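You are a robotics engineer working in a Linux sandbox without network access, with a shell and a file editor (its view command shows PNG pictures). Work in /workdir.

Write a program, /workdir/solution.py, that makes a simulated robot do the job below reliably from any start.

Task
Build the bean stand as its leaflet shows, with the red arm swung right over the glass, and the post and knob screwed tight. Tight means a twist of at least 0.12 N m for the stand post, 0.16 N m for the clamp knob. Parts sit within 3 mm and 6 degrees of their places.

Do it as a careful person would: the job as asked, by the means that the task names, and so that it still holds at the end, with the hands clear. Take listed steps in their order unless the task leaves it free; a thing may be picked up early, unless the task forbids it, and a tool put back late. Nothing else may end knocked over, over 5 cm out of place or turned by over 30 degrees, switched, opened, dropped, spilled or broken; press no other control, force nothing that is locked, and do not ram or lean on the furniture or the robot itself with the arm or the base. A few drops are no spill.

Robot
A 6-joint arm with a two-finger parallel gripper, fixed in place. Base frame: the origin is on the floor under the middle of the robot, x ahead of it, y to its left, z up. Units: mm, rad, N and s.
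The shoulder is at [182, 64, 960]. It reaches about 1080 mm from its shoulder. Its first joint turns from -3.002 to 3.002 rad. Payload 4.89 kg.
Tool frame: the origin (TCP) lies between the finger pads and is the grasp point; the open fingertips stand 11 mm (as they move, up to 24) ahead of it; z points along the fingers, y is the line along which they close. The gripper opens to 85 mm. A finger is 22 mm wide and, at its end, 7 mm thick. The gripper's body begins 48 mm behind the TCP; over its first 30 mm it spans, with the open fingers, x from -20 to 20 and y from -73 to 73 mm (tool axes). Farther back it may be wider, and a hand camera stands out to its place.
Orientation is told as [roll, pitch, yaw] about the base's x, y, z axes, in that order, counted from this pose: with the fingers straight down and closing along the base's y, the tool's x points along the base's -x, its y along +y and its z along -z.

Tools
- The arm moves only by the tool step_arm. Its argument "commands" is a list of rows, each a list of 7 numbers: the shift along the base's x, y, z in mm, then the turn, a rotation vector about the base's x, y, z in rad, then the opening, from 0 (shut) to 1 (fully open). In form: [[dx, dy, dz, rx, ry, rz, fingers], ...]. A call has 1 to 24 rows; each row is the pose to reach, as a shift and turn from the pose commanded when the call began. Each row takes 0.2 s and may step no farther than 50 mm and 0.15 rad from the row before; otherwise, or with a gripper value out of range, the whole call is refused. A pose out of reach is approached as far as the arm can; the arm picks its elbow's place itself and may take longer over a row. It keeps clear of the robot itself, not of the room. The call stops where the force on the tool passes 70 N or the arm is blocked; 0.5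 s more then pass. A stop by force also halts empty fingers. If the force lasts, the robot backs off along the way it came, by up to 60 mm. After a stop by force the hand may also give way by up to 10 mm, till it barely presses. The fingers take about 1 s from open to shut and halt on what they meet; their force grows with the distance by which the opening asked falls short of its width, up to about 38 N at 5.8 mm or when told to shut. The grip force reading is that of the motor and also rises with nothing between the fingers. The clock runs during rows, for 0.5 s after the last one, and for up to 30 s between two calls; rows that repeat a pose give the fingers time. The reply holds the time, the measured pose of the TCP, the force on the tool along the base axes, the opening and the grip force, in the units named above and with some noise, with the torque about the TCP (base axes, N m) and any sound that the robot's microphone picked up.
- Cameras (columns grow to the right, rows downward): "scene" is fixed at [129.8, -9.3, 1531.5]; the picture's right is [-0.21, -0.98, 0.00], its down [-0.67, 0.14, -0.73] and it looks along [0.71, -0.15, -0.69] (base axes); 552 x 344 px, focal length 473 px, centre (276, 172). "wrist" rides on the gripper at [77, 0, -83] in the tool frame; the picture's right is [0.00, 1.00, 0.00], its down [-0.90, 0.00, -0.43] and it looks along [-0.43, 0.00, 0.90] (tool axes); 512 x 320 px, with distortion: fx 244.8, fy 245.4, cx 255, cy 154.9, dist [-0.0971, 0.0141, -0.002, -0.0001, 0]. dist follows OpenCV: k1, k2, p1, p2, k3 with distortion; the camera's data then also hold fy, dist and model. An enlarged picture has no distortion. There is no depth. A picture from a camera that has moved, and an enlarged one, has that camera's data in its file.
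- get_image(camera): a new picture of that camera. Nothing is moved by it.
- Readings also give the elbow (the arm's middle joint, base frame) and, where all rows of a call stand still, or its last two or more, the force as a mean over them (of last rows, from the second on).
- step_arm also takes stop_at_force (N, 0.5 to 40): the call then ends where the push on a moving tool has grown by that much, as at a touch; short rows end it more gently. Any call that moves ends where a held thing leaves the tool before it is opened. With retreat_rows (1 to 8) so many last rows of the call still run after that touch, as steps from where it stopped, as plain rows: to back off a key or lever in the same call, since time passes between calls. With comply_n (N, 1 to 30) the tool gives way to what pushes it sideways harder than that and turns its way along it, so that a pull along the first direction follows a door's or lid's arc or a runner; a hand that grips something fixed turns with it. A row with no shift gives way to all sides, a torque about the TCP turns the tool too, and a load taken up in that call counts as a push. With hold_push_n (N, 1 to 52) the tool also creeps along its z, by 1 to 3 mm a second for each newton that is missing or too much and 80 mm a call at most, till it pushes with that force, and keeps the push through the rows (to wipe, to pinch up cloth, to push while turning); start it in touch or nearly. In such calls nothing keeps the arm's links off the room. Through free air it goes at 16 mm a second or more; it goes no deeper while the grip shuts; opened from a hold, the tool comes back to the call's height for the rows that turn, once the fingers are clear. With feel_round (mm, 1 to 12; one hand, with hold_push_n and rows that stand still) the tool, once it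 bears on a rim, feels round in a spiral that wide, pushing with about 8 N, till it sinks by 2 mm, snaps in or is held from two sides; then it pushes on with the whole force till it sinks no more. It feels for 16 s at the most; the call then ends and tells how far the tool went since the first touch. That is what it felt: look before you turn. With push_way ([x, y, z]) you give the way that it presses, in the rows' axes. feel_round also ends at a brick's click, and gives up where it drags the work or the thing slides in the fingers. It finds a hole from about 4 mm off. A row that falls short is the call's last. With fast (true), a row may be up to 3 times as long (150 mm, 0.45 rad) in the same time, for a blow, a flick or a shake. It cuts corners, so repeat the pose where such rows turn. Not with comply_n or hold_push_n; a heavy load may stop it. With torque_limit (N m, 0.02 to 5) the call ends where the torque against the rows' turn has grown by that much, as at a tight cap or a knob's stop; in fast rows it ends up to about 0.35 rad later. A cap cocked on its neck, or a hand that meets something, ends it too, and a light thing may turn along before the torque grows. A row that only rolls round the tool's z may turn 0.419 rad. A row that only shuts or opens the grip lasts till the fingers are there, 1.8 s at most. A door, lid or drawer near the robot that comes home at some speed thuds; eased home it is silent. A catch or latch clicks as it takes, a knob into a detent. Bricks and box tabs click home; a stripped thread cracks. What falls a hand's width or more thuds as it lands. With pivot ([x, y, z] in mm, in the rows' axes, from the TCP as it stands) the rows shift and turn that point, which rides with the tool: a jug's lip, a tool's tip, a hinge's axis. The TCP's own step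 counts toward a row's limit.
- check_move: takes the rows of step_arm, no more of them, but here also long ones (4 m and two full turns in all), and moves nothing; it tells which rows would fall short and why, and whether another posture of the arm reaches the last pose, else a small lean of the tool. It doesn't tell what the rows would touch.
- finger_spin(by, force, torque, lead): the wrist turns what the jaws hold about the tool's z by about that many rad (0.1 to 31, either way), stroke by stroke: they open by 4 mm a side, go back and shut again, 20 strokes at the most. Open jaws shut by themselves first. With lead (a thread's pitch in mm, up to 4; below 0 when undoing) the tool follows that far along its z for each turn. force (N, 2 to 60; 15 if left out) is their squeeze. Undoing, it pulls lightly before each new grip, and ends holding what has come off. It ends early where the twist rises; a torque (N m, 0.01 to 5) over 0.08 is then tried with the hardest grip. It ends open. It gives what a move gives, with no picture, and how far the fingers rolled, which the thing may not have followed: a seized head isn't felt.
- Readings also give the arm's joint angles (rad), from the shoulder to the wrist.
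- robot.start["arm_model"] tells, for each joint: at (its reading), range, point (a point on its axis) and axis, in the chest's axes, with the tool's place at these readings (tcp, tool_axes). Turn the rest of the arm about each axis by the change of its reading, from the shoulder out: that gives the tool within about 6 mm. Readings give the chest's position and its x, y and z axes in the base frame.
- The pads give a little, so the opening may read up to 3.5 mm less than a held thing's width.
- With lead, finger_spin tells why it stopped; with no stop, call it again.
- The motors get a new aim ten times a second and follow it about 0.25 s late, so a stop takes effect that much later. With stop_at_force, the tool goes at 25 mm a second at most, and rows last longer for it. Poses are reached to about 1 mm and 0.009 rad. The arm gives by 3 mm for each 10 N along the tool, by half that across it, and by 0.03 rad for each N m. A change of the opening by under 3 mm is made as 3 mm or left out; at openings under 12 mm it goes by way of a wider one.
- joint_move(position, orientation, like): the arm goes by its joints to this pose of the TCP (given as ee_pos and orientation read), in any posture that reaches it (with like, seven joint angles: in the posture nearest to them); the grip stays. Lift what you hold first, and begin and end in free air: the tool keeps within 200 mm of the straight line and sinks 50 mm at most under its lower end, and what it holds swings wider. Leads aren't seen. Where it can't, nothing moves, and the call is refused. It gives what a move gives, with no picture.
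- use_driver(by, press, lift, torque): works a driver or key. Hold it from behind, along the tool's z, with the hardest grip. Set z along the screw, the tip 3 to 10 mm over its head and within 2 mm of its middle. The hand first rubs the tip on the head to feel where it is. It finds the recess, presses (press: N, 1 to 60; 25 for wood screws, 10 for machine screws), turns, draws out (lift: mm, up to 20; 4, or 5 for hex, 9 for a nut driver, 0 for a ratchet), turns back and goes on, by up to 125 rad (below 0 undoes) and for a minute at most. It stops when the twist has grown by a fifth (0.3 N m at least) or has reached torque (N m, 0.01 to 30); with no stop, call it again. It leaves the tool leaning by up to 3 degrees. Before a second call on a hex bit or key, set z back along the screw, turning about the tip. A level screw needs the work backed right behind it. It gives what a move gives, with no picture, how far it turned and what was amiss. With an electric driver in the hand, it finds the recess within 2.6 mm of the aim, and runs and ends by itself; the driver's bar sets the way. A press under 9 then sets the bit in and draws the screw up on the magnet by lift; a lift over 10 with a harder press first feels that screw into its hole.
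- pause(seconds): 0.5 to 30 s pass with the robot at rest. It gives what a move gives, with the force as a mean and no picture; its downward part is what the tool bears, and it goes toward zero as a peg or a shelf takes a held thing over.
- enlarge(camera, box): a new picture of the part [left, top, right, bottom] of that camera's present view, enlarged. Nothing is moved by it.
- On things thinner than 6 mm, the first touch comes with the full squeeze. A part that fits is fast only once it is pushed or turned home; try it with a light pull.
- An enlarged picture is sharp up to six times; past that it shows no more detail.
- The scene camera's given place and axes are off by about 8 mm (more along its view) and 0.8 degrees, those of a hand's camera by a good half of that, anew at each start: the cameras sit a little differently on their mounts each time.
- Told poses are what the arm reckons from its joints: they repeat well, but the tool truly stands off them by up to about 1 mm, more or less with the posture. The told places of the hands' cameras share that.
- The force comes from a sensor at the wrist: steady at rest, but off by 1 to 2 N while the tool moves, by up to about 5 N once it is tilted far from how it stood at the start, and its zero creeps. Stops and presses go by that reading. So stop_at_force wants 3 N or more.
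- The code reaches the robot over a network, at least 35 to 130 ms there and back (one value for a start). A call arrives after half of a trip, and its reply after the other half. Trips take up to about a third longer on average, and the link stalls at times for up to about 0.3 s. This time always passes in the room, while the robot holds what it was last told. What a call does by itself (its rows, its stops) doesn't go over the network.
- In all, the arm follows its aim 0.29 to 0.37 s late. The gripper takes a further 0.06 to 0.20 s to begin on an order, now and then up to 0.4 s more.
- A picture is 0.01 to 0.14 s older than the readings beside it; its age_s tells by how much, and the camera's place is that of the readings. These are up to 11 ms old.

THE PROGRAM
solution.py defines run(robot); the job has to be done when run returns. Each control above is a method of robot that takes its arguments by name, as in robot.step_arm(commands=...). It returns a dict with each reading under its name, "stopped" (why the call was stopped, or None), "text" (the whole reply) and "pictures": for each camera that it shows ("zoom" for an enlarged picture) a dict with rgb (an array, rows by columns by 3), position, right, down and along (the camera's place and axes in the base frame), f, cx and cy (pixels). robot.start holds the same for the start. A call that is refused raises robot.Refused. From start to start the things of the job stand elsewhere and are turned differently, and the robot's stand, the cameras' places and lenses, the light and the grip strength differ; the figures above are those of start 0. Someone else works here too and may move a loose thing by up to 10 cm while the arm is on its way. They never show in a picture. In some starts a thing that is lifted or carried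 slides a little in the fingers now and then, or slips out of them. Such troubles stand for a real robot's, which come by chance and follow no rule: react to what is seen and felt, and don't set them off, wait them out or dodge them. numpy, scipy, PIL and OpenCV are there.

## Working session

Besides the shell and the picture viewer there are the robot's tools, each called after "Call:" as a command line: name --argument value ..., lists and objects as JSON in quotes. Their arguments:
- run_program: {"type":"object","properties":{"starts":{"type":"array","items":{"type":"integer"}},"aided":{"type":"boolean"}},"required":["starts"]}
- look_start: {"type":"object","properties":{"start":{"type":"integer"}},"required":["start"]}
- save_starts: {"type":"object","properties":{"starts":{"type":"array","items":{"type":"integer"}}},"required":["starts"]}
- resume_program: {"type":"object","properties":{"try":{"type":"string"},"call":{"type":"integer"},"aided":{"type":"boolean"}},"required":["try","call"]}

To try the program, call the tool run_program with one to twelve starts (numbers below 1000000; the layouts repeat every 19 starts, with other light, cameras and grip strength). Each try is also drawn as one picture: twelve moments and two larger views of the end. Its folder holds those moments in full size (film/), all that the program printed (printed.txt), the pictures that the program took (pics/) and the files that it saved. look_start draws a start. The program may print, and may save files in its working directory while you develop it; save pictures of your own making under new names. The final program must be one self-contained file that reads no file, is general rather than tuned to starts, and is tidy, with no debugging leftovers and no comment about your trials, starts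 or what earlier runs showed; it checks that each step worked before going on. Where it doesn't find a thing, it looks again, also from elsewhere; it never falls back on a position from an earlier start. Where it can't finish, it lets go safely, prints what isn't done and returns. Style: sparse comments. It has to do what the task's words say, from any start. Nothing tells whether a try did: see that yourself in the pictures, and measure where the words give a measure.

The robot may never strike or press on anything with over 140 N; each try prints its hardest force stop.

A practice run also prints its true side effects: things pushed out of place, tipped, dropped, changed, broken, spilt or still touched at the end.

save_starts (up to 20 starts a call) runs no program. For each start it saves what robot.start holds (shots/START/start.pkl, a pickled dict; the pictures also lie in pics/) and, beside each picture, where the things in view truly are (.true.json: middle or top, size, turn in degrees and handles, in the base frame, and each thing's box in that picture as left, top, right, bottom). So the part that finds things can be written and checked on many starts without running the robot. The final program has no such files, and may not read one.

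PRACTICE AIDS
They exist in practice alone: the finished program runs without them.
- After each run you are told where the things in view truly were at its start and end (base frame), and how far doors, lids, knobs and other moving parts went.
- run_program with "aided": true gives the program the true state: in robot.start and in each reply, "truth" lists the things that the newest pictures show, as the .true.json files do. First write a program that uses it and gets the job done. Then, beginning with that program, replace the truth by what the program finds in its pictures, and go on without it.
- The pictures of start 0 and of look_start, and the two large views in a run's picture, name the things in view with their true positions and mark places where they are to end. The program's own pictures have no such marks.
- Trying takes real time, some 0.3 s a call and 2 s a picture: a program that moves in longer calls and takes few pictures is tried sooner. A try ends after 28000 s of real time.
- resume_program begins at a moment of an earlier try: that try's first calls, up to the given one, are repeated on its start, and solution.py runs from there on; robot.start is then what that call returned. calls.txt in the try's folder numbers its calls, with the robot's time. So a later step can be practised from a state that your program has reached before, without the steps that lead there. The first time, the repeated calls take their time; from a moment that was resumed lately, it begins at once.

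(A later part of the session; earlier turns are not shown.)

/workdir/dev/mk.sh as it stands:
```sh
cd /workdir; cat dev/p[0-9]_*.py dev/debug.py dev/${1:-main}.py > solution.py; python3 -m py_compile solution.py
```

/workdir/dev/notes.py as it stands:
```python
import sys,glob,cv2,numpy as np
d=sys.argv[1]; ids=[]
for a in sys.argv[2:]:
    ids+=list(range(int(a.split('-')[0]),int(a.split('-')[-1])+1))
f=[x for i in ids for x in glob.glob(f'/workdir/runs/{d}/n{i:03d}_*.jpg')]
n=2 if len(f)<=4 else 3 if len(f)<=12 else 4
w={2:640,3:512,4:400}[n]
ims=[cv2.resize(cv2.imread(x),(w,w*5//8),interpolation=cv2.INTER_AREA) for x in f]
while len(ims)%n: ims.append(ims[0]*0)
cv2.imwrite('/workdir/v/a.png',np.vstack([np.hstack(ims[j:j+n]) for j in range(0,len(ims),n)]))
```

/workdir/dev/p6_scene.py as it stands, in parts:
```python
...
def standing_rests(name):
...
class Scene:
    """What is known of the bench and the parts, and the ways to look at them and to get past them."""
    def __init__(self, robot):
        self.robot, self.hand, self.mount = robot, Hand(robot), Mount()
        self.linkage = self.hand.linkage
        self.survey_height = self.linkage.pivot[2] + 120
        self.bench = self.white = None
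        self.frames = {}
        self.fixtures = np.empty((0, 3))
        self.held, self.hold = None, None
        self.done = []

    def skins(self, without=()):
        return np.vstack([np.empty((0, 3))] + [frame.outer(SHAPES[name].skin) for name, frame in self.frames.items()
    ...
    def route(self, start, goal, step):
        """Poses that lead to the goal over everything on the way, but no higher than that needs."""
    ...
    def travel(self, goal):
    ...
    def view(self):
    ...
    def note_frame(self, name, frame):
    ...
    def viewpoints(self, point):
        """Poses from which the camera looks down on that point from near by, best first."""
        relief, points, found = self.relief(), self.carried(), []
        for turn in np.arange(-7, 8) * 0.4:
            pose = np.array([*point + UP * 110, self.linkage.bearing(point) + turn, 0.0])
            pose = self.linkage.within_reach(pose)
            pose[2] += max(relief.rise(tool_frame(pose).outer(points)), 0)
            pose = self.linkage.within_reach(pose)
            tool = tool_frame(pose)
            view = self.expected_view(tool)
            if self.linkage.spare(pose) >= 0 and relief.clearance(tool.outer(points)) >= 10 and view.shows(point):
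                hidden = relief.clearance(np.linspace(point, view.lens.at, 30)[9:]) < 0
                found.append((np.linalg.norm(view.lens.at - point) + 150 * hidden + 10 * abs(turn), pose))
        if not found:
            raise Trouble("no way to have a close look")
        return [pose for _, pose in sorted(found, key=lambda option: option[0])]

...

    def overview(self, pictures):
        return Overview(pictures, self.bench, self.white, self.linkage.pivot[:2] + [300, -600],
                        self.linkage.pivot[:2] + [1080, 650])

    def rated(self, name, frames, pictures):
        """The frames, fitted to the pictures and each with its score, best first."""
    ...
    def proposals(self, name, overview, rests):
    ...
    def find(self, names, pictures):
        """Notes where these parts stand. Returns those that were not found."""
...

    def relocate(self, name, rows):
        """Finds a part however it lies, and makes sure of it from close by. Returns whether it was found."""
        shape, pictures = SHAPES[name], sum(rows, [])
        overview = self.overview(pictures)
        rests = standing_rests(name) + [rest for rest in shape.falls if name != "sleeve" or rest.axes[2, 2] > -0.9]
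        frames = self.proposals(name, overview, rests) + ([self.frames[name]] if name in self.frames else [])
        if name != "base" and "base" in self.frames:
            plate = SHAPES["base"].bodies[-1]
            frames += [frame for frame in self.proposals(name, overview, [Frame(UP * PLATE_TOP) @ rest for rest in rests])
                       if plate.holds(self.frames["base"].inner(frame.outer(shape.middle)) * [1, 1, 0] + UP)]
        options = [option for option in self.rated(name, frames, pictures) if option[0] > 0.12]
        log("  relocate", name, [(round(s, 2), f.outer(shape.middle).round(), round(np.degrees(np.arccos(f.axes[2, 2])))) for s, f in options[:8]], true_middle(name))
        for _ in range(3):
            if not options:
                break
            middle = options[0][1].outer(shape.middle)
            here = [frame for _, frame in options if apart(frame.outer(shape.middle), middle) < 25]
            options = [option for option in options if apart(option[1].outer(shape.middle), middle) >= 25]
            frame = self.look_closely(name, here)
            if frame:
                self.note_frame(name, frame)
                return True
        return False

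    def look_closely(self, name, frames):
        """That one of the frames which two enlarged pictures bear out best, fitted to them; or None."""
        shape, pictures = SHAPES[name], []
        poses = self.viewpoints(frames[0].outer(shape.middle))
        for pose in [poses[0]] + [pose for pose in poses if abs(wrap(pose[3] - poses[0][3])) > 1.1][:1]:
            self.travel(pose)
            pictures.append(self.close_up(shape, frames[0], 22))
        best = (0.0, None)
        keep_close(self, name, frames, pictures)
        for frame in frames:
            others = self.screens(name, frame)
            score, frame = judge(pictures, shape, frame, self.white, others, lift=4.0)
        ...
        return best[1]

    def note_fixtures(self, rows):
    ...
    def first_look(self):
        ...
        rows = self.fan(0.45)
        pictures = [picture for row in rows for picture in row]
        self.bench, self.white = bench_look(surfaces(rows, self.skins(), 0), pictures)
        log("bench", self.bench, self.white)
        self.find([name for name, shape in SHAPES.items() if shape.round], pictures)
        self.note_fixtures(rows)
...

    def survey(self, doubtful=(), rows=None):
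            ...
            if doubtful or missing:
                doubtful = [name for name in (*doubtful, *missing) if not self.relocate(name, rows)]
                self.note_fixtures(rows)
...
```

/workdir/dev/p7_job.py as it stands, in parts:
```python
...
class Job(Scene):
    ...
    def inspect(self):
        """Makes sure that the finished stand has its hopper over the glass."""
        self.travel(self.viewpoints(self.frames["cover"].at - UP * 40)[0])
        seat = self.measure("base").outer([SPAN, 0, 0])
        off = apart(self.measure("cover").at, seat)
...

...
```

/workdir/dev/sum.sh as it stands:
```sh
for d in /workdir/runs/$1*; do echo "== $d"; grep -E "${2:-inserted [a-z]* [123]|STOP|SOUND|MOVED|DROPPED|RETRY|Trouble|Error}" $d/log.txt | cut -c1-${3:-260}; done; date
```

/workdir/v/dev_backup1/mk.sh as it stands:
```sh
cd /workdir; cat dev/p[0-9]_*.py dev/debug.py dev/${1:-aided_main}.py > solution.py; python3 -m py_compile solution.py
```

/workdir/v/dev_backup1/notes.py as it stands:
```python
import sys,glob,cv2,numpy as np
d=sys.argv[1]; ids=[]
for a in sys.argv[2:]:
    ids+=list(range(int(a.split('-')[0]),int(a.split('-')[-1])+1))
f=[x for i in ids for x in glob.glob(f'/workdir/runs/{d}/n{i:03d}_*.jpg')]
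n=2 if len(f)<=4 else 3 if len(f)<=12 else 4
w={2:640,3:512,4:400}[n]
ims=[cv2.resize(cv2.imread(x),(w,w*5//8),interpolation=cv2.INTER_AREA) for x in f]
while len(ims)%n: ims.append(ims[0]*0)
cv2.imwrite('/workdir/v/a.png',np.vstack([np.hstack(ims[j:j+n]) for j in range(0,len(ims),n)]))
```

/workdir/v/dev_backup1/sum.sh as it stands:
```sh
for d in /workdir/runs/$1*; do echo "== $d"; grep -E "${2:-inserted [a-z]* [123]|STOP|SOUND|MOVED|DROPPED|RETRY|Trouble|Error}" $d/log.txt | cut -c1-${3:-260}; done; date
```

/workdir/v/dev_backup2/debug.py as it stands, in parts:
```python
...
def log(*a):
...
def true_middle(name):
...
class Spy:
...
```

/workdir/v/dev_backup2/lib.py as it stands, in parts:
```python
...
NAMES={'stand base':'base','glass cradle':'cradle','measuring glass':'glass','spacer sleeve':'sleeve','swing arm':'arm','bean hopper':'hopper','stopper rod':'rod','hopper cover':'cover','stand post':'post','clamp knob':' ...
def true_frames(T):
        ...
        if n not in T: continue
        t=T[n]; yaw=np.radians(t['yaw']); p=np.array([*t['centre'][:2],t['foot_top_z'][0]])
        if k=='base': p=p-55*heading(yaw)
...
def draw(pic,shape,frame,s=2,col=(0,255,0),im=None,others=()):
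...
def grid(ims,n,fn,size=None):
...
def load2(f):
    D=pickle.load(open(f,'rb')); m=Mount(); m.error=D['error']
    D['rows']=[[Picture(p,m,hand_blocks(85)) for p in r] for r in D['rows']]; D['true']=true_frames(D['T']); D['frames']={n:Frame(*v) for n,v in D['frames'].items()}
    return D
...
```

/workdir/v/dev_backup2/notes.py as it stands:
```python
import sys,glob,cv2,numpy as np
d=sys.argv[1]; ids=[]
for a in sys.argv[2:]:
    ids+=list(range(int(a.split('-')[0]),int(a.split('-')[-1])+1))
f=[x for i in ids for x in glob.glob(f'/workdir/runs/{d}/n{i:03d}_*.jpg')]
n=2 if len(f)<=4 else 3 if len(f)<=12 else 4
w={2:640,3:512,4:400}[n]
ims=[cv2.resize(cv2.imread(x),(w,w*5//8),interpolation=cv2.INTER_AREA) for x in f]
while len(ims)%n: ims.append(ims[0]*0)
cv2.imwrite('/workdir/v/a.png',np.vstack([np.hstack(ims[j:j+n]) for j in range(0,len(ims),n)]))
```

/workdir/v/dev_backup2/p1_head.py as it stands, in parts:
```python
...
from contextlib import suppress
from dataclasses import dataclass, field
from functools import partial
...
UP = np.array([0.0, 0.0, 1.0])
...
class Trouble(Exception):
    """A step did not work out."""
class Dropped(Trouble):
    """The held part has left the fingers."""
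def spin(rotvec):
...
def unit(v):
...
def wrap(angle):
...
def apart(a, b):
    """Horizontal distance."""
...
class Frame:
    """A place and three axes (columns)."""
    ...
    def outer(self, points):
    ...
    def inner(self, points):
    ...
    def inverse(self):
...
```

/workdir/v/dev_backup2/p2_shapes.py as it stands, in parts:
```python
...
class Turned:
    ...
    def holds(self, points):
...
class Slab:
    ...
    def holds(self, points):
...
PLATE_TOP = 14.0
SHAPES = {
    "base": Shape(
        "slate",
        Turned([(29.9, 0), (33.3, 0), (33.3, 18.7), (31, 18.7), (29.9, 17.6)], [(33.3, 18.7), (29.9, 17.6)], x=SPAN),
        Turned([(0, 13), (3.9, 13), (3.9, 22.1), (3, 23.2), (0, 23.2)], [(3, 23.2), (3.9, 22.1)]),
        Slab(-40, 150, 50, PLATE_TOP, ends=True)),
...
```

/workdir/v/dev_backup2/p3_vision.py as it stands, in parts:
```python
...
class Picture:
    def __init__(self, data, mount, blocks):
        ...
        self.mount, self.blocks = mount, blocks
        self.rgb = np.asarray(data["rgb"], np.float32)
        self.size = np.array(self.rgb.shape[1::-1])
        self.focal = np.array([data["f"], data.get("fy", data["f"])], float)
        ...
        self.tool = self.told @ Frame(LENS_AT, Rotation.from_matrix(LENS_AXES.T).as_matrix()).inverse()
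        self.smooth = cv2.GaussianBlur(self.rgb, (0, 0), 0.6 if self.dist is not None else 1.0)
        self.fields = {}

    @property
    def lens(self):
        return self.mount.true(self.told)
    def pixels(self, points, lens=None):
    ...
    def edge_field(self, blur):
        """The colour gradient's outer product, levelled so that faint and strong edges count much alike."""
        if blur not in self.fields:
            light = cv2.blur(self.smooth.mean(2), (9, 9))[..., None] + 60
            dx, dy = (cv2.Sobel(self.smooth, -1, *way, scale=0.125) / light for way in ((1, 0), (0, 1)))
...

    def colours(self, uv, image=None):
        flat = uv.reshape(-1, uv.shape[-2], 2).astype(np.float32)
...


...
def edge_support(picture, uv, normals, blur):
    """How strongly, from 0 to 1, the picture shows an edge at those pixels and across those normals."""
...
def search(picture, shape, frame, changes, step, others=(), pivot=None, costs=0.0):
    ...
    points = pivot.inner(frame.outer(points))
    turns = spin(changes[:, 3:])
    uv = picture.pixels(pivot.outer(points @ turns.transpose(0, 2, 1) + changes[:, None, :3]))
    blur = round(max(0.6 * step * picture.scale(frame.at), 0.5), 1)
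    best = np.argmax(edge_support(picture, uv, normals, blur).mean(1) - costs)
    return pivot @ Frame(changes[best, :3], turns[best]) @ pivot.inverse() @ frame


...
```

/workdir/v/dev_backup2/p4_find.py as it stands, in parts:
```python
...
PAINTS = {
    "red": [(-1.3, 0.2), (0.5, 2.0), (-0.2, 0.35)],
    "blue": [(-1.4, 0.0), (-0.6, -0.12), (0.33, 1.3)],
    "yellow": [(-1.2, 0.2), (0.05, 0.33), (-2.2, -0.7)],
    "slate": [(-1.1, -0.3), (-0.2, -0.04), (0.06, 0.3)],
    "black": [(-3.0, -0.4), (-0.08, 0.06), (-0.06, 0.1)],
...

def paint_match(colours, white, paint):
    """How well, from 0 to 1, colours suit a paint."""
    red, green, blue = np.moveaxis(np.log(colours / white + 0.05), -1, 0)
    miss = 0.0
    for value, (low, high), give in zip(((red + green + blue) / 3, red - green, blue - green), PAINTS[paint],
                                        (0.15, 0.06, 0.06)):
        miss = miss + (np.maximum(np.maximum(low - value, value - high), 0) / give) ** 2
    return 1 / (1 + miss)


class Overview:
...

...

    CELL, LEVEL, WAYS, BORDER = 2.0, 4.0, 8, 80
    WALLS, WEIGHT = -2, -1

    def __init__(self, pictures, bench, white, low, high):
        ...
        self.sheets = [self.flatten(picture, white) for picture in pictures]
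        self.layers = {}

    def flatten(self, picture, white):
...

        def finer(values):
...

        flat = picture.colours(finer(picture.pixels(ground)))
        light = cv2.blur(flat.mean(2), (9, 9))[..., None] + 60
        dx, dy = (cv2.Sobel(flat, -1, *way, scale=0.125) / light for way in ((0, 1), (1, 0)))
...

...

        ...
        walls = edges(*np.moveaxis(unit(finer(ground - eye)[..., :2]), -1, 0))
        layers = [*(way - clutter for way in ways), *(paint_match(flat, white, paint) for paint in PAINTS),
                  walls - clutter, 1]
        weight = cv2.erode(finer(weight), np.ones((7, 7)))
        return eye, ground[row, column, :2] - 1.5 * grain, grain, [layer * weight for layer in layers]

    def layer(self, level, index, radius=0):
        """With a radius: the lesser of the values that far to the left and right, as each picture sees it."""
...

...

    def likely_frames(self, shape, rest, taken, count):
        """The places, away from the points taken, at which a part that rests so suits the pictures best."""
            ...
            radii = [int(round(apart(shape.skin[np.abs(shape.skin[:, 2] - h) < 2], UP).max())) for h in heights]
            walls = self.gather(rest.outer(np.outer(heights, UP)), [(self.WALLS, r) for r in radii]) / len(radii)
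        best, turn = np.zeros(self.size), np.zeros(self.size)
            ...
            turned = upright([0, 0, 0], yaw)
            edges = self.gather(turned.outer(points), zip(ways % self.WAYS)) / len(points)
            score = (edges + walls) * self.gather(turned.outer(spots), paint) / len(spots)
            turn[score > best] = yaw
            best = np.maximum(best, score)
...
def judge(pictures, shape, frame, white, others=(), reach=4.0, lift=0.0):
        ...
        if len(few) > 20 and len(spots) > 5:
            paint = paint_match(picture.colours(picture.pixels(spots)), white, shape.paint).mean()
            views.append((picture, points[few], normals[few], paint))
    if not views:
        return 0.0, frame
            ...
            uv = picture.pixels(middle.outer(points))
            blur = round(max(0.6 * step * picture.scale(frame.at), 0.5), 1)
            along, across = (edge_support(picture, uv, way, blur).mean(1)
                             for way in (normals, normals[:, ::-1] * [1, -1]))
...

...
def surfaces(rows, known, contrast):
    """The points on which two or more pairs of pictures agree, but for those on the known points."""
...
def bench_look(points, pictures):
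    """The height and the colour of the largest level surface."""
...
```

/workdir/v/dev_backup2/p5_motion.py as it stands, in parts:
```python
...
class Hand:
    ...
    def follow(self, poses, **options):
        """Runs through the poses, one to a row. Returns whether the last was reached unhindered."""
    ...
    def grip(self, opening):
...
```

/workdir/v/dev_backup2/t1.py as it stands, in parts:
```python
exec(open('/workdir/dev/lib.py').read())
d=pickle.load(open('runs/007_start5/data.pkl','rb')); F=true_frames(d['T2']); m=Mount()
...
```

```bash
cd /workdir; cat > dev/drop_main.py <<'E'
DROPS = ["cradle", "glass", "post", "sleeve", "arm", "knob", "hopper", "rod", "cover"]
_travel = Scene.travel
_left = []
_rng = [None]
def _dropping(job, goal):
    if job.held in _left:
        name = job.held; _left.remove(name)
        poses = job.route(job.hand.pose, goal, 32.0)
        k = max(2, int(len(poses) * _rng[0].uniform(0.25, 0.9)))
        job.hand.follow(poses[:k])
        job.hand.grip(job.hand.opening + 25)
        job.hand.grip(0)
        job.robot.get_image(camera='scene')
        log("DROPPED", name, 'from', (job.hand.measured @ job.hold).at, true_middle(name))
        raise Dropped("the part slipped out of the fingers")
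    return _travel(job, goal)
Scene.travel = _dropping
_run = run
def run(robot):
    _rng[0] = np.random.default_rng(int(robot.start["pictures"]["wrist"]["rgb"].sum()) + SEED)
    _left[:] = [n for n in DROPS if _rng[0].random() < SHARE]
    log("will drop", _left)
    try:
        _run(Spy(robot))
    except Exception as e:
        log(traceback.format_exc()); print('FAILED', repr(e))
SEED, SHARE = 0, 0.6
E
sh dev/mk.sh drop_main
```

```text
(no output)
```

Call:
run_program --starts '[47,23,28,32]' --aided true

```text
start 47: the simulator could not run this start; take another

start 23: the simulator could not run this start; take another

start 28: the simulator could not run this start; take another

start 32: the simulator could not run this start; take another
```

```bash
cd /workdir; ls -la runs | tail -8; ls runs/028* 2>/dev/null | head -30; df -h /workdir /tmp | cat; du -sh runs v shots 2>/dev/null; free -m; tail -32 solution.py; python3 -c "import solution; print('imports')"
```

```text
drwxr-xr-x  4 agent agent 4096 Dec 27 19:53 026_start33
drwxr-xr-x  4 agent agent 4096 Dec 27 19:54 026_start35
drwxr-xr-x  4 agent agent 4096 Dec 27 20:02 027_start42
drwxr-xr-x  4 agent agent 4096 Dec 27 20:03 027_start47
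drwxr-xr-x  4 agent agent 4096 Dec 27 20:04 028_start23
drwxr-xr-x  4 agent agent 4096 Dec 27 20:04 028_start28
drwxr-xr-x  4 agent agent 4096 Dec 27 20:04 028_start32
drwxr-xr-x  4 agent agent 4096 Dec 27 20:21 028_start47
runs/028_start23:
log.txt
pics
printed.txt
solution.py
texts.txt

runs/028_start28:
log.txt
pics
printed.txt
solution.py
texts.txt

runs/028_start32:
log.txt
pics
printed.txt
solution.py
texts.txt

runs/028_start47:
again3.pkl
again4.pkl
again5.pkl
close008.pkl
close010.pkl
close012.pkl
close013.pkl
log.txt
Filesystem      Size  Used Avail Use% Mounted on
/dev/vda        252G  3.2G   78G   4% /
/dev/vda        252G  3.2G   78G   4% /
1.9G	runs
13M	v
30M	shots
               total        used        free      shared  buff/cache   available
Mem:            3984         337        3658          13         214        3647
Swap:              0           0           0
                print(self.n, k, out.get('t'), out.get('ee_pos'), out.get('contact_force'), out.get('grip_width'), {a: b for a, b in kw.items() if a != 'commands'}, [l for l in out['text'].splitlines() if l.split(':')[0] not in STD and not l.startswith(('joints allow', 'stops so')) and k not in ('enlarge', 'get_image')], file=f)
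            snd = [l for l in out['text'].splitlines() if 'sound' in l or 'heard' in l]
            if snd: log("SOUND", self.n, k, out.get('t'), snd)
            return out
        return call
DROPS = ["cradle", "glass", "post", "sleeve", "arm", "knob", "hopper", "rod", "cover"]
_travel = Scene.travel
_left = []
_rng = [None]
def _dropping(job, goal):
    if job.held in _left:
        name = job.held; _left.remove(name)
        poses = job.route(job.hand.pose, goal, 32.0)
        k = max(2, int(len(poses) * _rng[0].uniform(0.25, 0.9)))
        job.hand.follow(poses[:k])
        job.hand.grip(job.hand.opening + 25)
        job.hand.grip(0)
        job.robot.get_image(camera='scene')
        log("DROPPED", name, 'from', (job.hand.measured @ job.hold).at, true_middle(name))
        raise Dropped("the part slipped out of the fingers")
    return _travel(job, goal)
Scene.travel = _dropping
_run = run
def run(robot):
    _rng[0] = np.random.default_rng(int(robot.start["pictures"]["wrist"]["rgb"].sum()) + SEED)
    _left[:] = [n for n in DROPS if _rng[0].random() < SHARE]
    log("will drop", _left)
    try:
        _run(Spy(robot))
    except Exception as e:
        log(traceback.format_exc()); print('FAILED', repr(e))
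SEED, SHARE = 0, 0.6
imports
```

```bash
cd /workdir; for d in runs/028*; do echo == $d; ls -la --time-style=full-iso $d | grep -E "log|texts|printed|pkl" | cut -c24-; cat $d/printed.txt; wc -l $d/texts.txt; tail -2 $d/texts.txt | cut -c1-250; done; sh dev/sum.sh 028 'will drop|STOP|SOUND|DROPPED|RETRY|Trouble|Error|relocate|close |set down|placed' 330; dmesg 2>/dev/null | tail -5
```

```text
== runs/028_start23
nt   339 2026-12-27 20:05:35.970140177 +0000 log.txt
nt     0 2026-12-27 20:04:34.267571185 +0000 printed.txt
nt  1544 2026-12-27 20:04:44.862142472 +0000 texts.txt
25 runs/028_start23/texts.txt
24 step_arm 23.8 [600.2, -261.3, 1080.2] [-0.1, 0.5, 0.2] 85.3 {} []
25 get_image None None None None {'camera': 'wrist'} []
== runs/028_start28
nt   340 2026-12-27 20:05:30.378140428 +0000 log.txt
nt     0 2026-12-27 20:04:35.357895042 +0000 printed.txt
nt  1545 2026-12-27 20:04:46.794142385 +0000 texts.txt
25 runs/028_start28/texts.txt
24 step_arm 24.7 [600.2, -260.6, 1080.4] [0.2, 0.6, 0.0] 85.1 {} []
25 get_image None None None None {'camera': 'wrist'} []
== runs/028_start32
nt   368 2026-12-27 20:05:38.794140050 +0000 log.txt
nt     0 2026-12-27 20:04:34.918856286 +0000 printed.txt
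nt  1537 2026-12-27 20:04:45.814142429 +0000 texts.txt
25 runs/028_start32/texts.txt
24 step_arm 25.4 [600.1, -260.9, 1080.4] [0.1, 0.3, 0.6] 85.2 {} []
25 get_image None None None None {'camera': 'wrist'} []
== runs/028_start47
nt 10196984 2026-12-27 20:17:48.114107297 +0000 again3.pkl
nt 10198520 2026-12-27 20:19:24.854102953 +0000 again4.pkl
nt 10225760 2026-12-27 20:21:07.694098334 +0000 again5.pkl
nt   987826 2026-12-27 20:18:21.071267807 +0000 close008.pkl
nt   987826 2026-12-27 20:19:53.414267174 +0000 close010.pkl
nt   987665 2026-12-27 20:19:58.135475349 +0000 close012.pkl
nt   987665 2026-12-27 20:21:42.214096784 +0000 close013.pkl
nt     6988 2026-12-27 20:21:42.506096771 +0000 log.txt
nt      160 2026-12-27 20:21:42.506096771 +0000 printed.txt
nt 10238633 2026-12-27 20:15:39.874113056 +0000 survey2.pkl
nt    17943 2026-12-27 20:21:59.094096026 +0000 texts.txt
Trouble: the part slipped out of the fingers.
Trouble: no way to have a close look.
Trouble: no way to have a close look.
Trouble: no way to have a close look.
267 runs/028_start47/texts.txt
266 step_arm 620.7 [600.4, -261.3, 1079.7] [0.1, 0.6, 0.9] 85.3 {} []
267 get_image None None None None {'camera': 'wrist'} []
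== /workdir/runs/028_start23
will drop ['cradle', 'glass', 'knob', 'cover']
== /workdir/runs/028_start28
will drop ['cradle', 'glass', 'hopper', 'rod']
== /workdir/runs/028_start32
will drop ['cradle', 'arm', 'knob', 'rod']
== /workdir/runs/028_start47
will drop ['glass', 'sleeve', 'arm', 'knob', 'rod', 'cover']
placed cradle [ 0.52 -0.33  0.01] [0. 0.] 0.0
DROPPED glass from [818.59 -65.35 785.05] [([856.0, -263.0, 756.0], [58.0, 58.0, 66.0], [713.0, 798.0])]
RETRY Dropped('the part slipped out of the fingers') 217.0 [818.69 -65.57 851.44  -0.28   0.  ] 
  relocate glass [(0.55, array([797., 240., 757.]), 85), (0.38, array([419.,  54., 757.]), 85), (0.37, array([1025., -280.,  764.]), 180), (0.32, array([716., 351., 757.]), 85), (0.28, array([ 743., -225.,  764.]), 180), (0.23, array([ 954., -346.,  764.]), 180), (0.23, array([568., 313., 757.]), 85), (0.23, array([507., 353., 7
  [9] close glass [819.79 213.77 761.99] 0.2 0.2 -79.25 86.01
  [10] close glass [796.98 241.89 729.36] 0.11 0.08 -154.15 0.0
RETRY Trouble('no way to have a close look') 339.0 [796.52 240.19 959.96  -0.66   0.  ] 
  relocate glass [(0.55, array([797., 240., 757.]), 85), (0.38, array([1025., -280.,  764.]), 180), (0.38, array([420.,  53., 757.]), 85), (0.32, array([716., 351., 757.]), 85), (0.29, array([ 744., -227.,  764.]), 180), (0.24, array([ 955., -348.,  764.]), 180), (0.23, array([507., 352., 764.]), 0), (0.22, array([568., 313., 75
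  [11] close glass [819.72 213.73 761.78] 0.21 0.2 -75.83 86.09
  [12] close glass [796.28 242.1  729.36] 0.11 0.09 -153.28 0.0
  [13] close glass [1026.93 -280.79  800.83] 0.17 0.14 -86.53 179.83
RETRY Trouble('no way to have a close look') 461.9 [ 923.87 -250.61  874.08    1.98    0.  ] 
  relocate glass [(0.39, array([1024., -280.,  764.]), 180), (0.39, array([420.,  53., 757.]), 85), (0.32, array([716., 351., 757.]), 85), (0.28, array([ 743., -225.,  764.]), 180), (0.24, array([ 955., -348.,  764.]), 180), (0.23, array([507., 353., 764.]), 0), (0.23, array([568., 313., 757.]), 85), (0.22, array([419., 440., 76
  [14] close glass [1026.95 -280.47  799.04] 0.18 0.13 -82.07 179.6
RETRY Trouble('no way to have a close look') 581.3 [ 923.89 -250.82  874.08    1.98    0.  ] 
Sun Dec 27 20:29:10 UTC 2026
```

```bash
cd /workdir; cat > dev/t17.py <<'E'
exec(open('/workdir/dev/lib.py').read())
import resource
def log(*a): print(*a)
def off_truth(n,f): return f.at
def true_middle(n): return ''
def rss(w): print(w, resource.getrusage(resource.RUSAGE_SELF).ru_maxrss//1024,'MB', round(time.process_time(),1),'s')
D=load2(sys.argv[1]); rss('loaded')
S=Scene.__new__(Scene); S.frames={}; S.held=None; S.done=[]; S.bench=D['bench']; S.white=D['white']
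class L: pivot=D['pivot']
S.linkage=L
P=sum(D['rows'],[]); print(len(P))
O=S.overview(P); rss('overview'); print([ (s[3][0].shape,s[3][0].dtype,s[3][9].dtype) for s in O.sheets[:3]]); del O
S.find(list(SHAPES),P); rss('find')
S.survey_height=D['pivot'][2]+120
S.note_fixtures(D['rows']); rss('fix')
E
python3 dev/t17.py runs/028_start47/survey2.pkl
```

```text
loaded 164 MB 0.7 s
18
overview 697 MB 5.0 s
[((560, 680), dtype('float32'), dtype('float32')), ((508, 756), dtype('float32'), dtype('float32')), ((452, 804), dtype('float32'), dtype('float32'))]
  find base [0.71 0.37 0.35 0.34] [906.58 -22.95 731.08]
  find hopper [0.79] [521.2   59.3  731.68]
  find cradle [0.68] [ 932.   -219.9   731.08]
  find cover [0.59] [1046.8  -192.7   731.08]
  find arm [0.57] [627.82 -74.4  731.08]
  find knob [0.64] [ 735.2  -227.9   731.08]
  find sleeve [0.71] [ 716.   -164.7   731.08]
  find rod [0.5  0.27] [649.2   68.9  755.08]
  find glass [0.6] [ 795.2  -135.1   731.08]
  find post [0.52 0.23 0.23 0.16] [608.8   28.1  735.68]
find 1324 MB 47.0 s
fix 1325 MB 51.5 s
```

```bash
cd /workdir; grep -E "relocate|TRUTH" runs/028_start47/log.txt | sed 's/.*\] \[(\[/ truth [([/' | cut -c1-200; python3 dev/notes.py 028_start47 9-14
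```

```text
 truth [([856.0, -262.0, 756.0], [58.0, 58.0, 66.0], [713.0, 798.0])]
 truth [([856.0, -262.0, 756.0], [58.0, 58.0, 66.0], [713.0, 798.0])]
 truth [([856.0, -262.0, 756.0], [58.0, 58.0, 66.0], [713.0, 798.0])]
```

View /workdir/v/a.png

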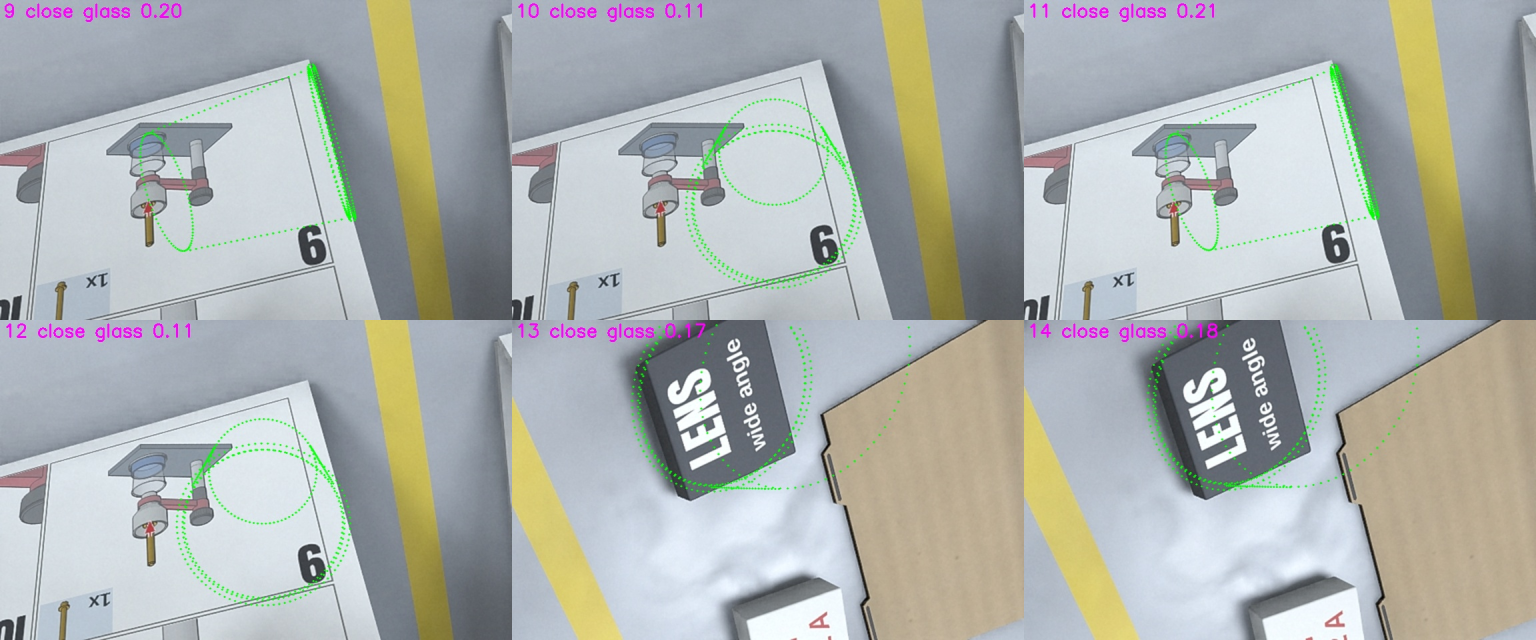

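```bash
cd /workdir; cat > dev/ed.py <<'E'
def sub(f,a,b):
    f='/workdir/dev/'+{'H':'p1_head','P':'p2_shapes','V':'p3_vision','F':'p4_find','M':'p5_motion','S':'p6_scene','J':'p7_job'}.get(f,f)+'.py'
    s=open(f).read(); assert s.count(a)==1,(f,a,s.count(a)); open(f,'w').write(s.replace(a,b))
E
python3 - <<'E'
exec(open('dev/ed.py').read())
sub('F','''    CELL, LEVEL, WAYS, BORDER = 2.0, 4.0, 8, 80
''','''    CELL, LEVEL, WAYS, BORDER = 2.0, 4.0, 8, 80
    ONE, ZERO = 120, 64  # how the layers' values are kept as bytes
''')
sub('F','''        return eye, ground[row, column, :2] - 1.5 * grain, grain, [layer * weight for layer in layers]
''','''        layers = [np.clip(layer * weight * self.ONE + self.ZERO + 0.5, 0, 255).astype(np.uint8) for layer in layers]
        return eye, ground[row, column, :2] - 1.5 * grain, grain, layers
''')
a=open('dev/p4_find.py').read()
i=a.index('    def layer(self, level'); j=a.index('    def likely_frames')
new='''    def overlay(self, level, index, radius=0):
        """With a radius: the lesser of the values that far to the left and right, as each picture sees it."""
        total = np.full(self.cells.shape[:2], -self.ZERO * len(self.sheets), np.int16)
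        for eye, corner, grain, layers in self.sheets:
            spread = (eye[2] - self.bench) / max(eye[2] - self.bench - level * self.LEVEL, 20)
            foot = (eye[:2] - self.low) / self.CELL + self.BORDER
            scale = self.CELL * spread / grain
            x, y = (eye[:2] - corner) / grain - foot * scale
            sheet = cv2.warpAffine(layers[index], np.array([[scale, 0, y], [0, scale, x]]), self.cells.shape[1::-1],
                                   flags=cv2.INTER_LINEAR | cv2.WARP_INVERSE_MAP, borderValue=self.ZERO)
            if radius:
                side = unit(self.cells - foot.astype(np.float32)) * np.float32([1, -1]) * (radius / self.CELL)
                sheet = np.minimum(*(cv2.remap(sheet, self.cells[..., ::-1] + way, None, cv2.INTER_LINEAR,
                                               borderValue=self.ZERO) for way in (side, -side)))
            total += sheet
        return total

    def layer(self, level, index, radius=0):
        if level not in self.weights:
            self.weights[level] = self.overlay(level, self.WEIGHT) + self.ONE // 10
        if (level, index, radius) not in self.layers:
            mean = self.overlay(level, index, radius) * np.float32(self.ONE) / self.weights[level]
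            self.layers[level, index, radius] = np.clip(np.rint(mean), -127, 127).astype(np.int8)
        return self.layers[level, index, radius]

    def gather(self, points, kinds):
        """The mean over these points of their layers, for every place to which they could be shifted."""
        cells = np.round(points / [self.CELL, self.CELL, self.LEVEL]).astype(int) + [self.BORDER, self.BORDER, 0]
        total = np.zeros(self.size, np.int16)
        for (x, y, level), kind in zip(cells, kinds):
            total += self.layer(level, *kind)[x:x + self.size[0], y:y + self.size[1]]
        return total / np.float32(self.ONE * len(points))

'''
open('dev/p4_find.py','w').write(a[:i]+new+a[j:])
sub('F','        self.layers = {}\n','        self.layers, self.weights = {}, {}\n')
sub('F','[(self.WALLS, r) for r in radii]) / len(radii)','[(self.WALLS, r) for r in radii])')
sub('F','zip(ways % self.WAYS)) / len(points)','zip(ways % self.WAYS))')
sub('F','paint) / len(spots)\n','paint)\n')
sub('V','''        self.rgb = np.asarray(data["rgb"], np.float32)
''','''        self.rgb = np.asarray(data["rgb"], np.uint8)
''')
sub('V','''cv2.GaussianBlur(self.rgb, (0, 0), 0.6 if''','''cv2.GaussianBlur(np.float32(self.rgb), (0, 0), 0.6 if''')
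sub('V','''        if blur not in self.fields:
''','''        blur = max(round(blur * 4) / 4, 0.5)
        if blur not in self.fields:
''')
sub('V','''    turns = spin(changes[:, 3:])
    uv = picture.pixels(pivot.outer(points @ turns.transpose(0, 2, 1) + changes[:, None, :3]))
    blur = round(max(0.6 * step * picture.scale(frame.at), 0.5), 1)
    best = np.argmax(edge_support(picture, uv, normals, blur).mean(1) - costs)
    return pivot @ Frame(changes[best, :3], turns[best]) @ pivot.inverse() @ frame
''','''    support = []
    for batch in np.array_split(changes, len(changes) // 200 + 1):
        uv = picture.pixels(pivot.outer(points @ spin(batch[:, 3:]).transpose(0, 2, 1) + batch[:, None, :3]))
        support.extend(edge_support(picture, uv, normals, 0.6 * step * picture.scale(frame.at)).mean(1))
    best = changes[np.argmax(np.array(support) - costs)]
    return pivot @ Frame(best[:3], spin(best[3:])) @ pivot.inverse() @ frame
''')
sub('F','''            blur = round(max(0.6 * step * picture.scale(frame.at), 0.5), 1)
''','''            blur = 0.6 * step * picture.scale(frame.at)
''')
E
python3 dev/t17.py runs/028_start47/survey2.pkl
cat > dev/t18.py <<'E'
exec(open('/workdir/dev/lib.py').read())
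A=load2(sys.argv[1]+'/survey2.pkl'); B=load2(sys.argv[1]+'/'+sys.argv[2]+'.pkl')
ims=[]
for a,b in list(zip(A['rows'][1],B['rows'][1]))[3:7:1][1::2]+[(A['rows'][0][1],B['rows'][0][1])]:
    print(a.told.at-b.told.at)
    d=np.abs(np.log((a.smooth+20)/(b.smooth+20))).max(2)
    ims+=[b.rgb,np.repeat(np.clip(d*1500,0,255).astype('u1')[...,None],3,2)]
grid(ims,2,'/workdir/v/a.png')
E
python3 dev/t18.py runs/028_start47 again3
```

```text
loaded 132 MB 0.7 s
18
overview 339 MB 5.2 s
[((560, 680), dtype('uint8'), dtype('uint8')), ((508, 756), dtype('uint8'), dtype('uint8')), ((452, 804), dtype('uint8'), dtype('uint8'))]
  find base [0.71 0.37 0.35 0.34] [906.58 -22.95 731.08]
  find hopper [0.79] [521.2   59.3  731.68]
  find cradle [0.68] [ 932.   -219.9   731.08]
  find cover [0.59] [1046.8  -192.7   731.08]
  find arm [0.57] [627.82 -74.4  731.08]
  find knob [0.64] [ 735.2  -227.9   731.08]
  find sleeve [0.71] [ 716.   -164.7   731.08]
  find rod [0.5  0.29] [649.2   68.9  755.08]
  find glass [0.6] [ 795.2  -135.1   731.08]
  find post [0.52 0.23 0.23 0.16] [608.8   28.1  735.68]
find 513 MB 43.2 s
fix 513 MB 48.5 s
[-0.3 -0.4  0.2]
[-1.1 -0.8  0.4]
[-0.6  0.1  0.6]
```

View /workdir/v/a.png

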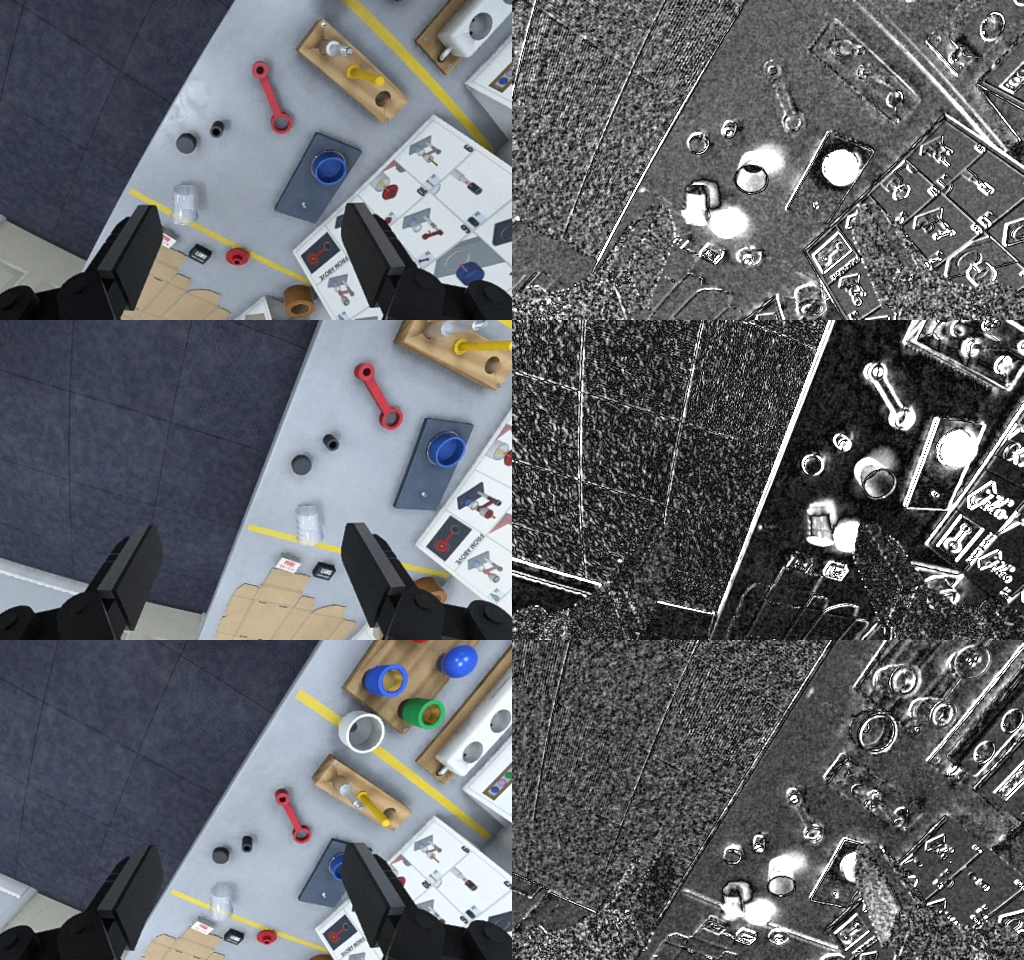

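```bash
cd /workdir; python3 - <<'E'
exec(open('dev/ed.py').read())
sub('V','''        self.fields = {}

''','''        self.fields = {}
        self.heed = None

''')
sub('V','''    def colours(self, uv, image=None):''','''    def changed_since(self, earlier):
        """The same picture, but heeded only where it differs from an earlier one of the same view."""
        now, then = np.log(self.smooth + 30), np.log(earlier.smooth + 30)
        now -= np.median(now - then, axis=(0, 1))
        near = np.ones((5, 5))
        beyond = np.maximum(now - cv2.dilate(then, near), cv2.erode(then, near) - now).max(2)
        picture = copy(self)
        picture.heed = cv2.blur(cv2.dilate(np.float32(beyond > 0.035), near), (5, 5))
        return picture

    def colours(self, uv, image=None):''')
sub('H','from dataclasses','from copy import copy\nfrom dataclasses')
sub('F','''def paint_match(colours, white, paint):
    """How well, from 0 to 1, colours suit a paint."""
    red, green, blue = np.moveaxis(np.log(colours / white + 0.05), -1, 0)
    miss = 0.0
    for value, (low, high), give in zip(((red + green + blue) / 3, red - green, blue - green), PAINTS[paint],
                                        (0.15, 0.06, 0.06)):
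        miss = miss + (np.maximum(np.maximum(low - value, value - high), 0) / give) ** 2
    return 1 / (1 + miss)
''','''def paint_matches(picture, uv, white, paints):
    """For each paint, how well, from 0 to 1, these pixels suit it."""
    red, green, blue = np.moveaxis(np.log(picture.colours(uv) / white + 0.05), -1, 0)
    values = (red + green + blue) / 3, red - green, blue - green
    heed = 1 if picture.heed is None else picture.colours(uv, picture.heed)
    for paint in paints:
        miss = sum((np.maximum(np.maximum(low - value, value - high), 0) / give) ** 2
                   for value, (low, high), give in zip(values, PAINTS[paint], (0.15, 0.06, 0.06)))
        yield heed / (1 + miss)
''')
sub('F','''        flat = picture.colours(finer(picture.pixels(ground)))
''','''        uv = finer(picture.pixels(ground))
        flat = picture.colours(uv)
''')
sub('F','''        layers = [*(way - clutter for way in ways), *(paint_match(flat, white, paint) for paint in PAINTS),
                  walls - clutter, 1]
''','''        layers = [*(way - clutter for way in ways), *paint_matches(picture, uv, white, PAINTS), walls - clutter, 1]
''')
sub('F','''            paint = paint_match(picture.colours(picture.pixels(spots)), white, shape.paint).mean()
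            views.append((picture, points[few], normals[few], paint))
''','''            paint, = paint_matches(picture, picture.pixels(spots), white, [shape.paint])
            views.append((picture, points[few], normals[few], paint.mean()))
''')
a=open('dev/p6_scene.py').read()
i=a.index('    def relocate(self'); j=a.index('    def look_closely')
new='''    def possible_places(self, name, pictures):
        """Where and how a part may lie, on the bench or on the base: scores and frames, best first."""
        shape, overview = SHAPES[name], self.overview(pictures)
        rests = standing_rests(name) + [rest for rest in shape.falls if name != "sleeve" or rest.axes[2, 2] > -0.9]
        frames = self.proposals(name, overview, rests)
        if name != "base" and "base" in self.frames:
            plate = SHAPES["base"].bodies[-1]
            frames += [frame for frame in self.proposals(name, overview, [Frame(UP * PLATE_TOP) @ r for r in rests])
                       if plate.holds(self.frames["base"].inner(frame.outer(shape.middle)) * [1, 1, 0] + UP)]
        return self.rated(name, frames, pictures)

    def relocate(self, name, pictures):
        """Finds a part however it lies, and makes sure of it from close by. Returns whether it was found.

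        It is sought first among the things that have changed since the first look.
        """
        middle, visited = SHAPES[name].middle, []
        changed = [picture.changed_since(old) for picture in pictures for old in self.first_views
                   if old is not picture and np.linalg.norm(old.told.at - picture.told.at) < 4]
        for evidence in filter(None, (changed, pictures)):
            options = self.possible_places(name, evidence)
            options += self.rated(name, [self.frames[name]] if name in self.frames else [], pictures)
            log("  relocate", name, [(round(s, 2), f.outer(middle).round(), round(np.degrees(np.arccos(f.axes[2, 2])))) for s, f in options[:6] + options[-1:]], true_middle(name))
            frames = [frame for score, frame in sorted(options, key=lambda option: -option[0]) if score > 0.1]
            for _ in range(3):
                frames = [frame for frame in frames if all(apart(frame.outer(middle), old) > 25 for old in visited)]
                if frames:
                    visited.append(frames[0].outer(middle))
                    frame = self.look_closely(name, [f for f in frames if apart(f.outer(middle), visited[-1]) <= 25])
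                    if frame:
                        self.note_frame(name, frame)
                        return True
        return False

'''
open('dev/p6_scene.py','w').write(a[:i]+new+a[j:])
sub('S','self.relocate(name, rows)]','self.relocate(name, sum(rows, []))]')
sub('S','''        self.done = []
''','''        self.done = []
        self.first_views = []
''')
sub('S','''        pictures = [picture for row in rows for picture in row]
        self.bench, self.white = bench_look(surfaces(rows, self.skins(), 0), pictures)
''','''        self.first_views = sum(rows, [])
        self.bench, self.white = bench_look(surfaces(rows, self.skins(), 0), self.first_views)
''')
sub('S','if shape.round], pictures)','if shape.round], self.first_views)')
sub('S','''        if not found:
            raise Trouble("no way to have a close look")
''','')
sub('S','''        for pose in [poses[0]] + [pose for pose in poses if abs(wrap(pose[3] - poses[0][3])) > 1.1][:1]:''','''        if not poses:
            return None
        for pose in [poses[0]] + [pose for pose in poses if abs(wrap(pose[3] - poses[0][3])) > 1.1][:1]:''')
sub('J','''        self.travel(self.viewpoints(self.frames["cover"].at - UP * 40)[0])
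''','''        for pose in self.viewpoints(self.frames["cover"].at - UP * 40)[:1]:
            self.travel(pose)
''')
E
cat > dev/t19.py <<'E'
exec(open('/workdir/dev/lib.py').read())
import resource
def log(*a): print(*a)
def off_truth(n,f): return f.at
A=load2(sys.argv[1]+'/survey2.pkl'); D=load2(sys.argv[1]+'/'+sys.argv[2]+'.pkl'); name=sys.argv[3]
def true_middle(name): return [(t['centre'], t['foot_top_z'],t['yaw']) for n,t in D['T'].items() if NAMES.get(n) == name]
S=Scene.__new__(Scene); S.frames=D['frames']; S.held=None; S.done=D['done']; S.bench=D['bench']; S.white=D['white']; S.first_views=sum(A['rows'][:2],[])
class L: pivot=D['pivot']
S.linkage=L; S.look_closely=lambda n,fs: fs[0]
P=sum(D['rows'],[])
S.relocate(name,P); print(resource.getrusage(resource.RUSAGE_SELF).ru_maxrss//1024,'MB', round(time.process_time(),1),'s')
ims=[]
for k in [int(x) for x in sys.argv[4:]] or [9,10]:
    c=P[k].changed_since(S.first_views[k]); ims+=[draw(c,SHAPES[name],S.frames[name],1),np.repeat((c.heed*255).astype('u1')[...,None],3,2)]
grid(ims,2,'/workdir/v/a.png')
E
python3 - <<'E'
import re
s=open('/workdir/dev/lib.py').read()
s=s.replace("D['true']=true_frames(D['T']);","D['T']={t['name']:t for t in D['T']}; D['true']=true_frames(D['T']);")
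open('/workdir/dev/lib.py','w').write(s)
E
python3 dev/t19.py runs/028_start47 again3 glass 8 10
```

```text
  relocate glass [(0.17, array([ 877., -216.,  757.]), 85), (0.16, array([ 872., -252.,  757.]), 85), (0.14, array([ 847., -255.,  764.]), 180), (0.13, array([ 860., -278.,  757.]), 85), (0.13, array([ 853., -252.,  757.]), 85), (0.1, array([ 849., -187.,  757.]), 85), (0.03, array([813., -61., 764.]), 0)] [([856.0, -262.0, 756.0], [713.0, 798.0], -100.0)]
422 MB 19.7 s
```

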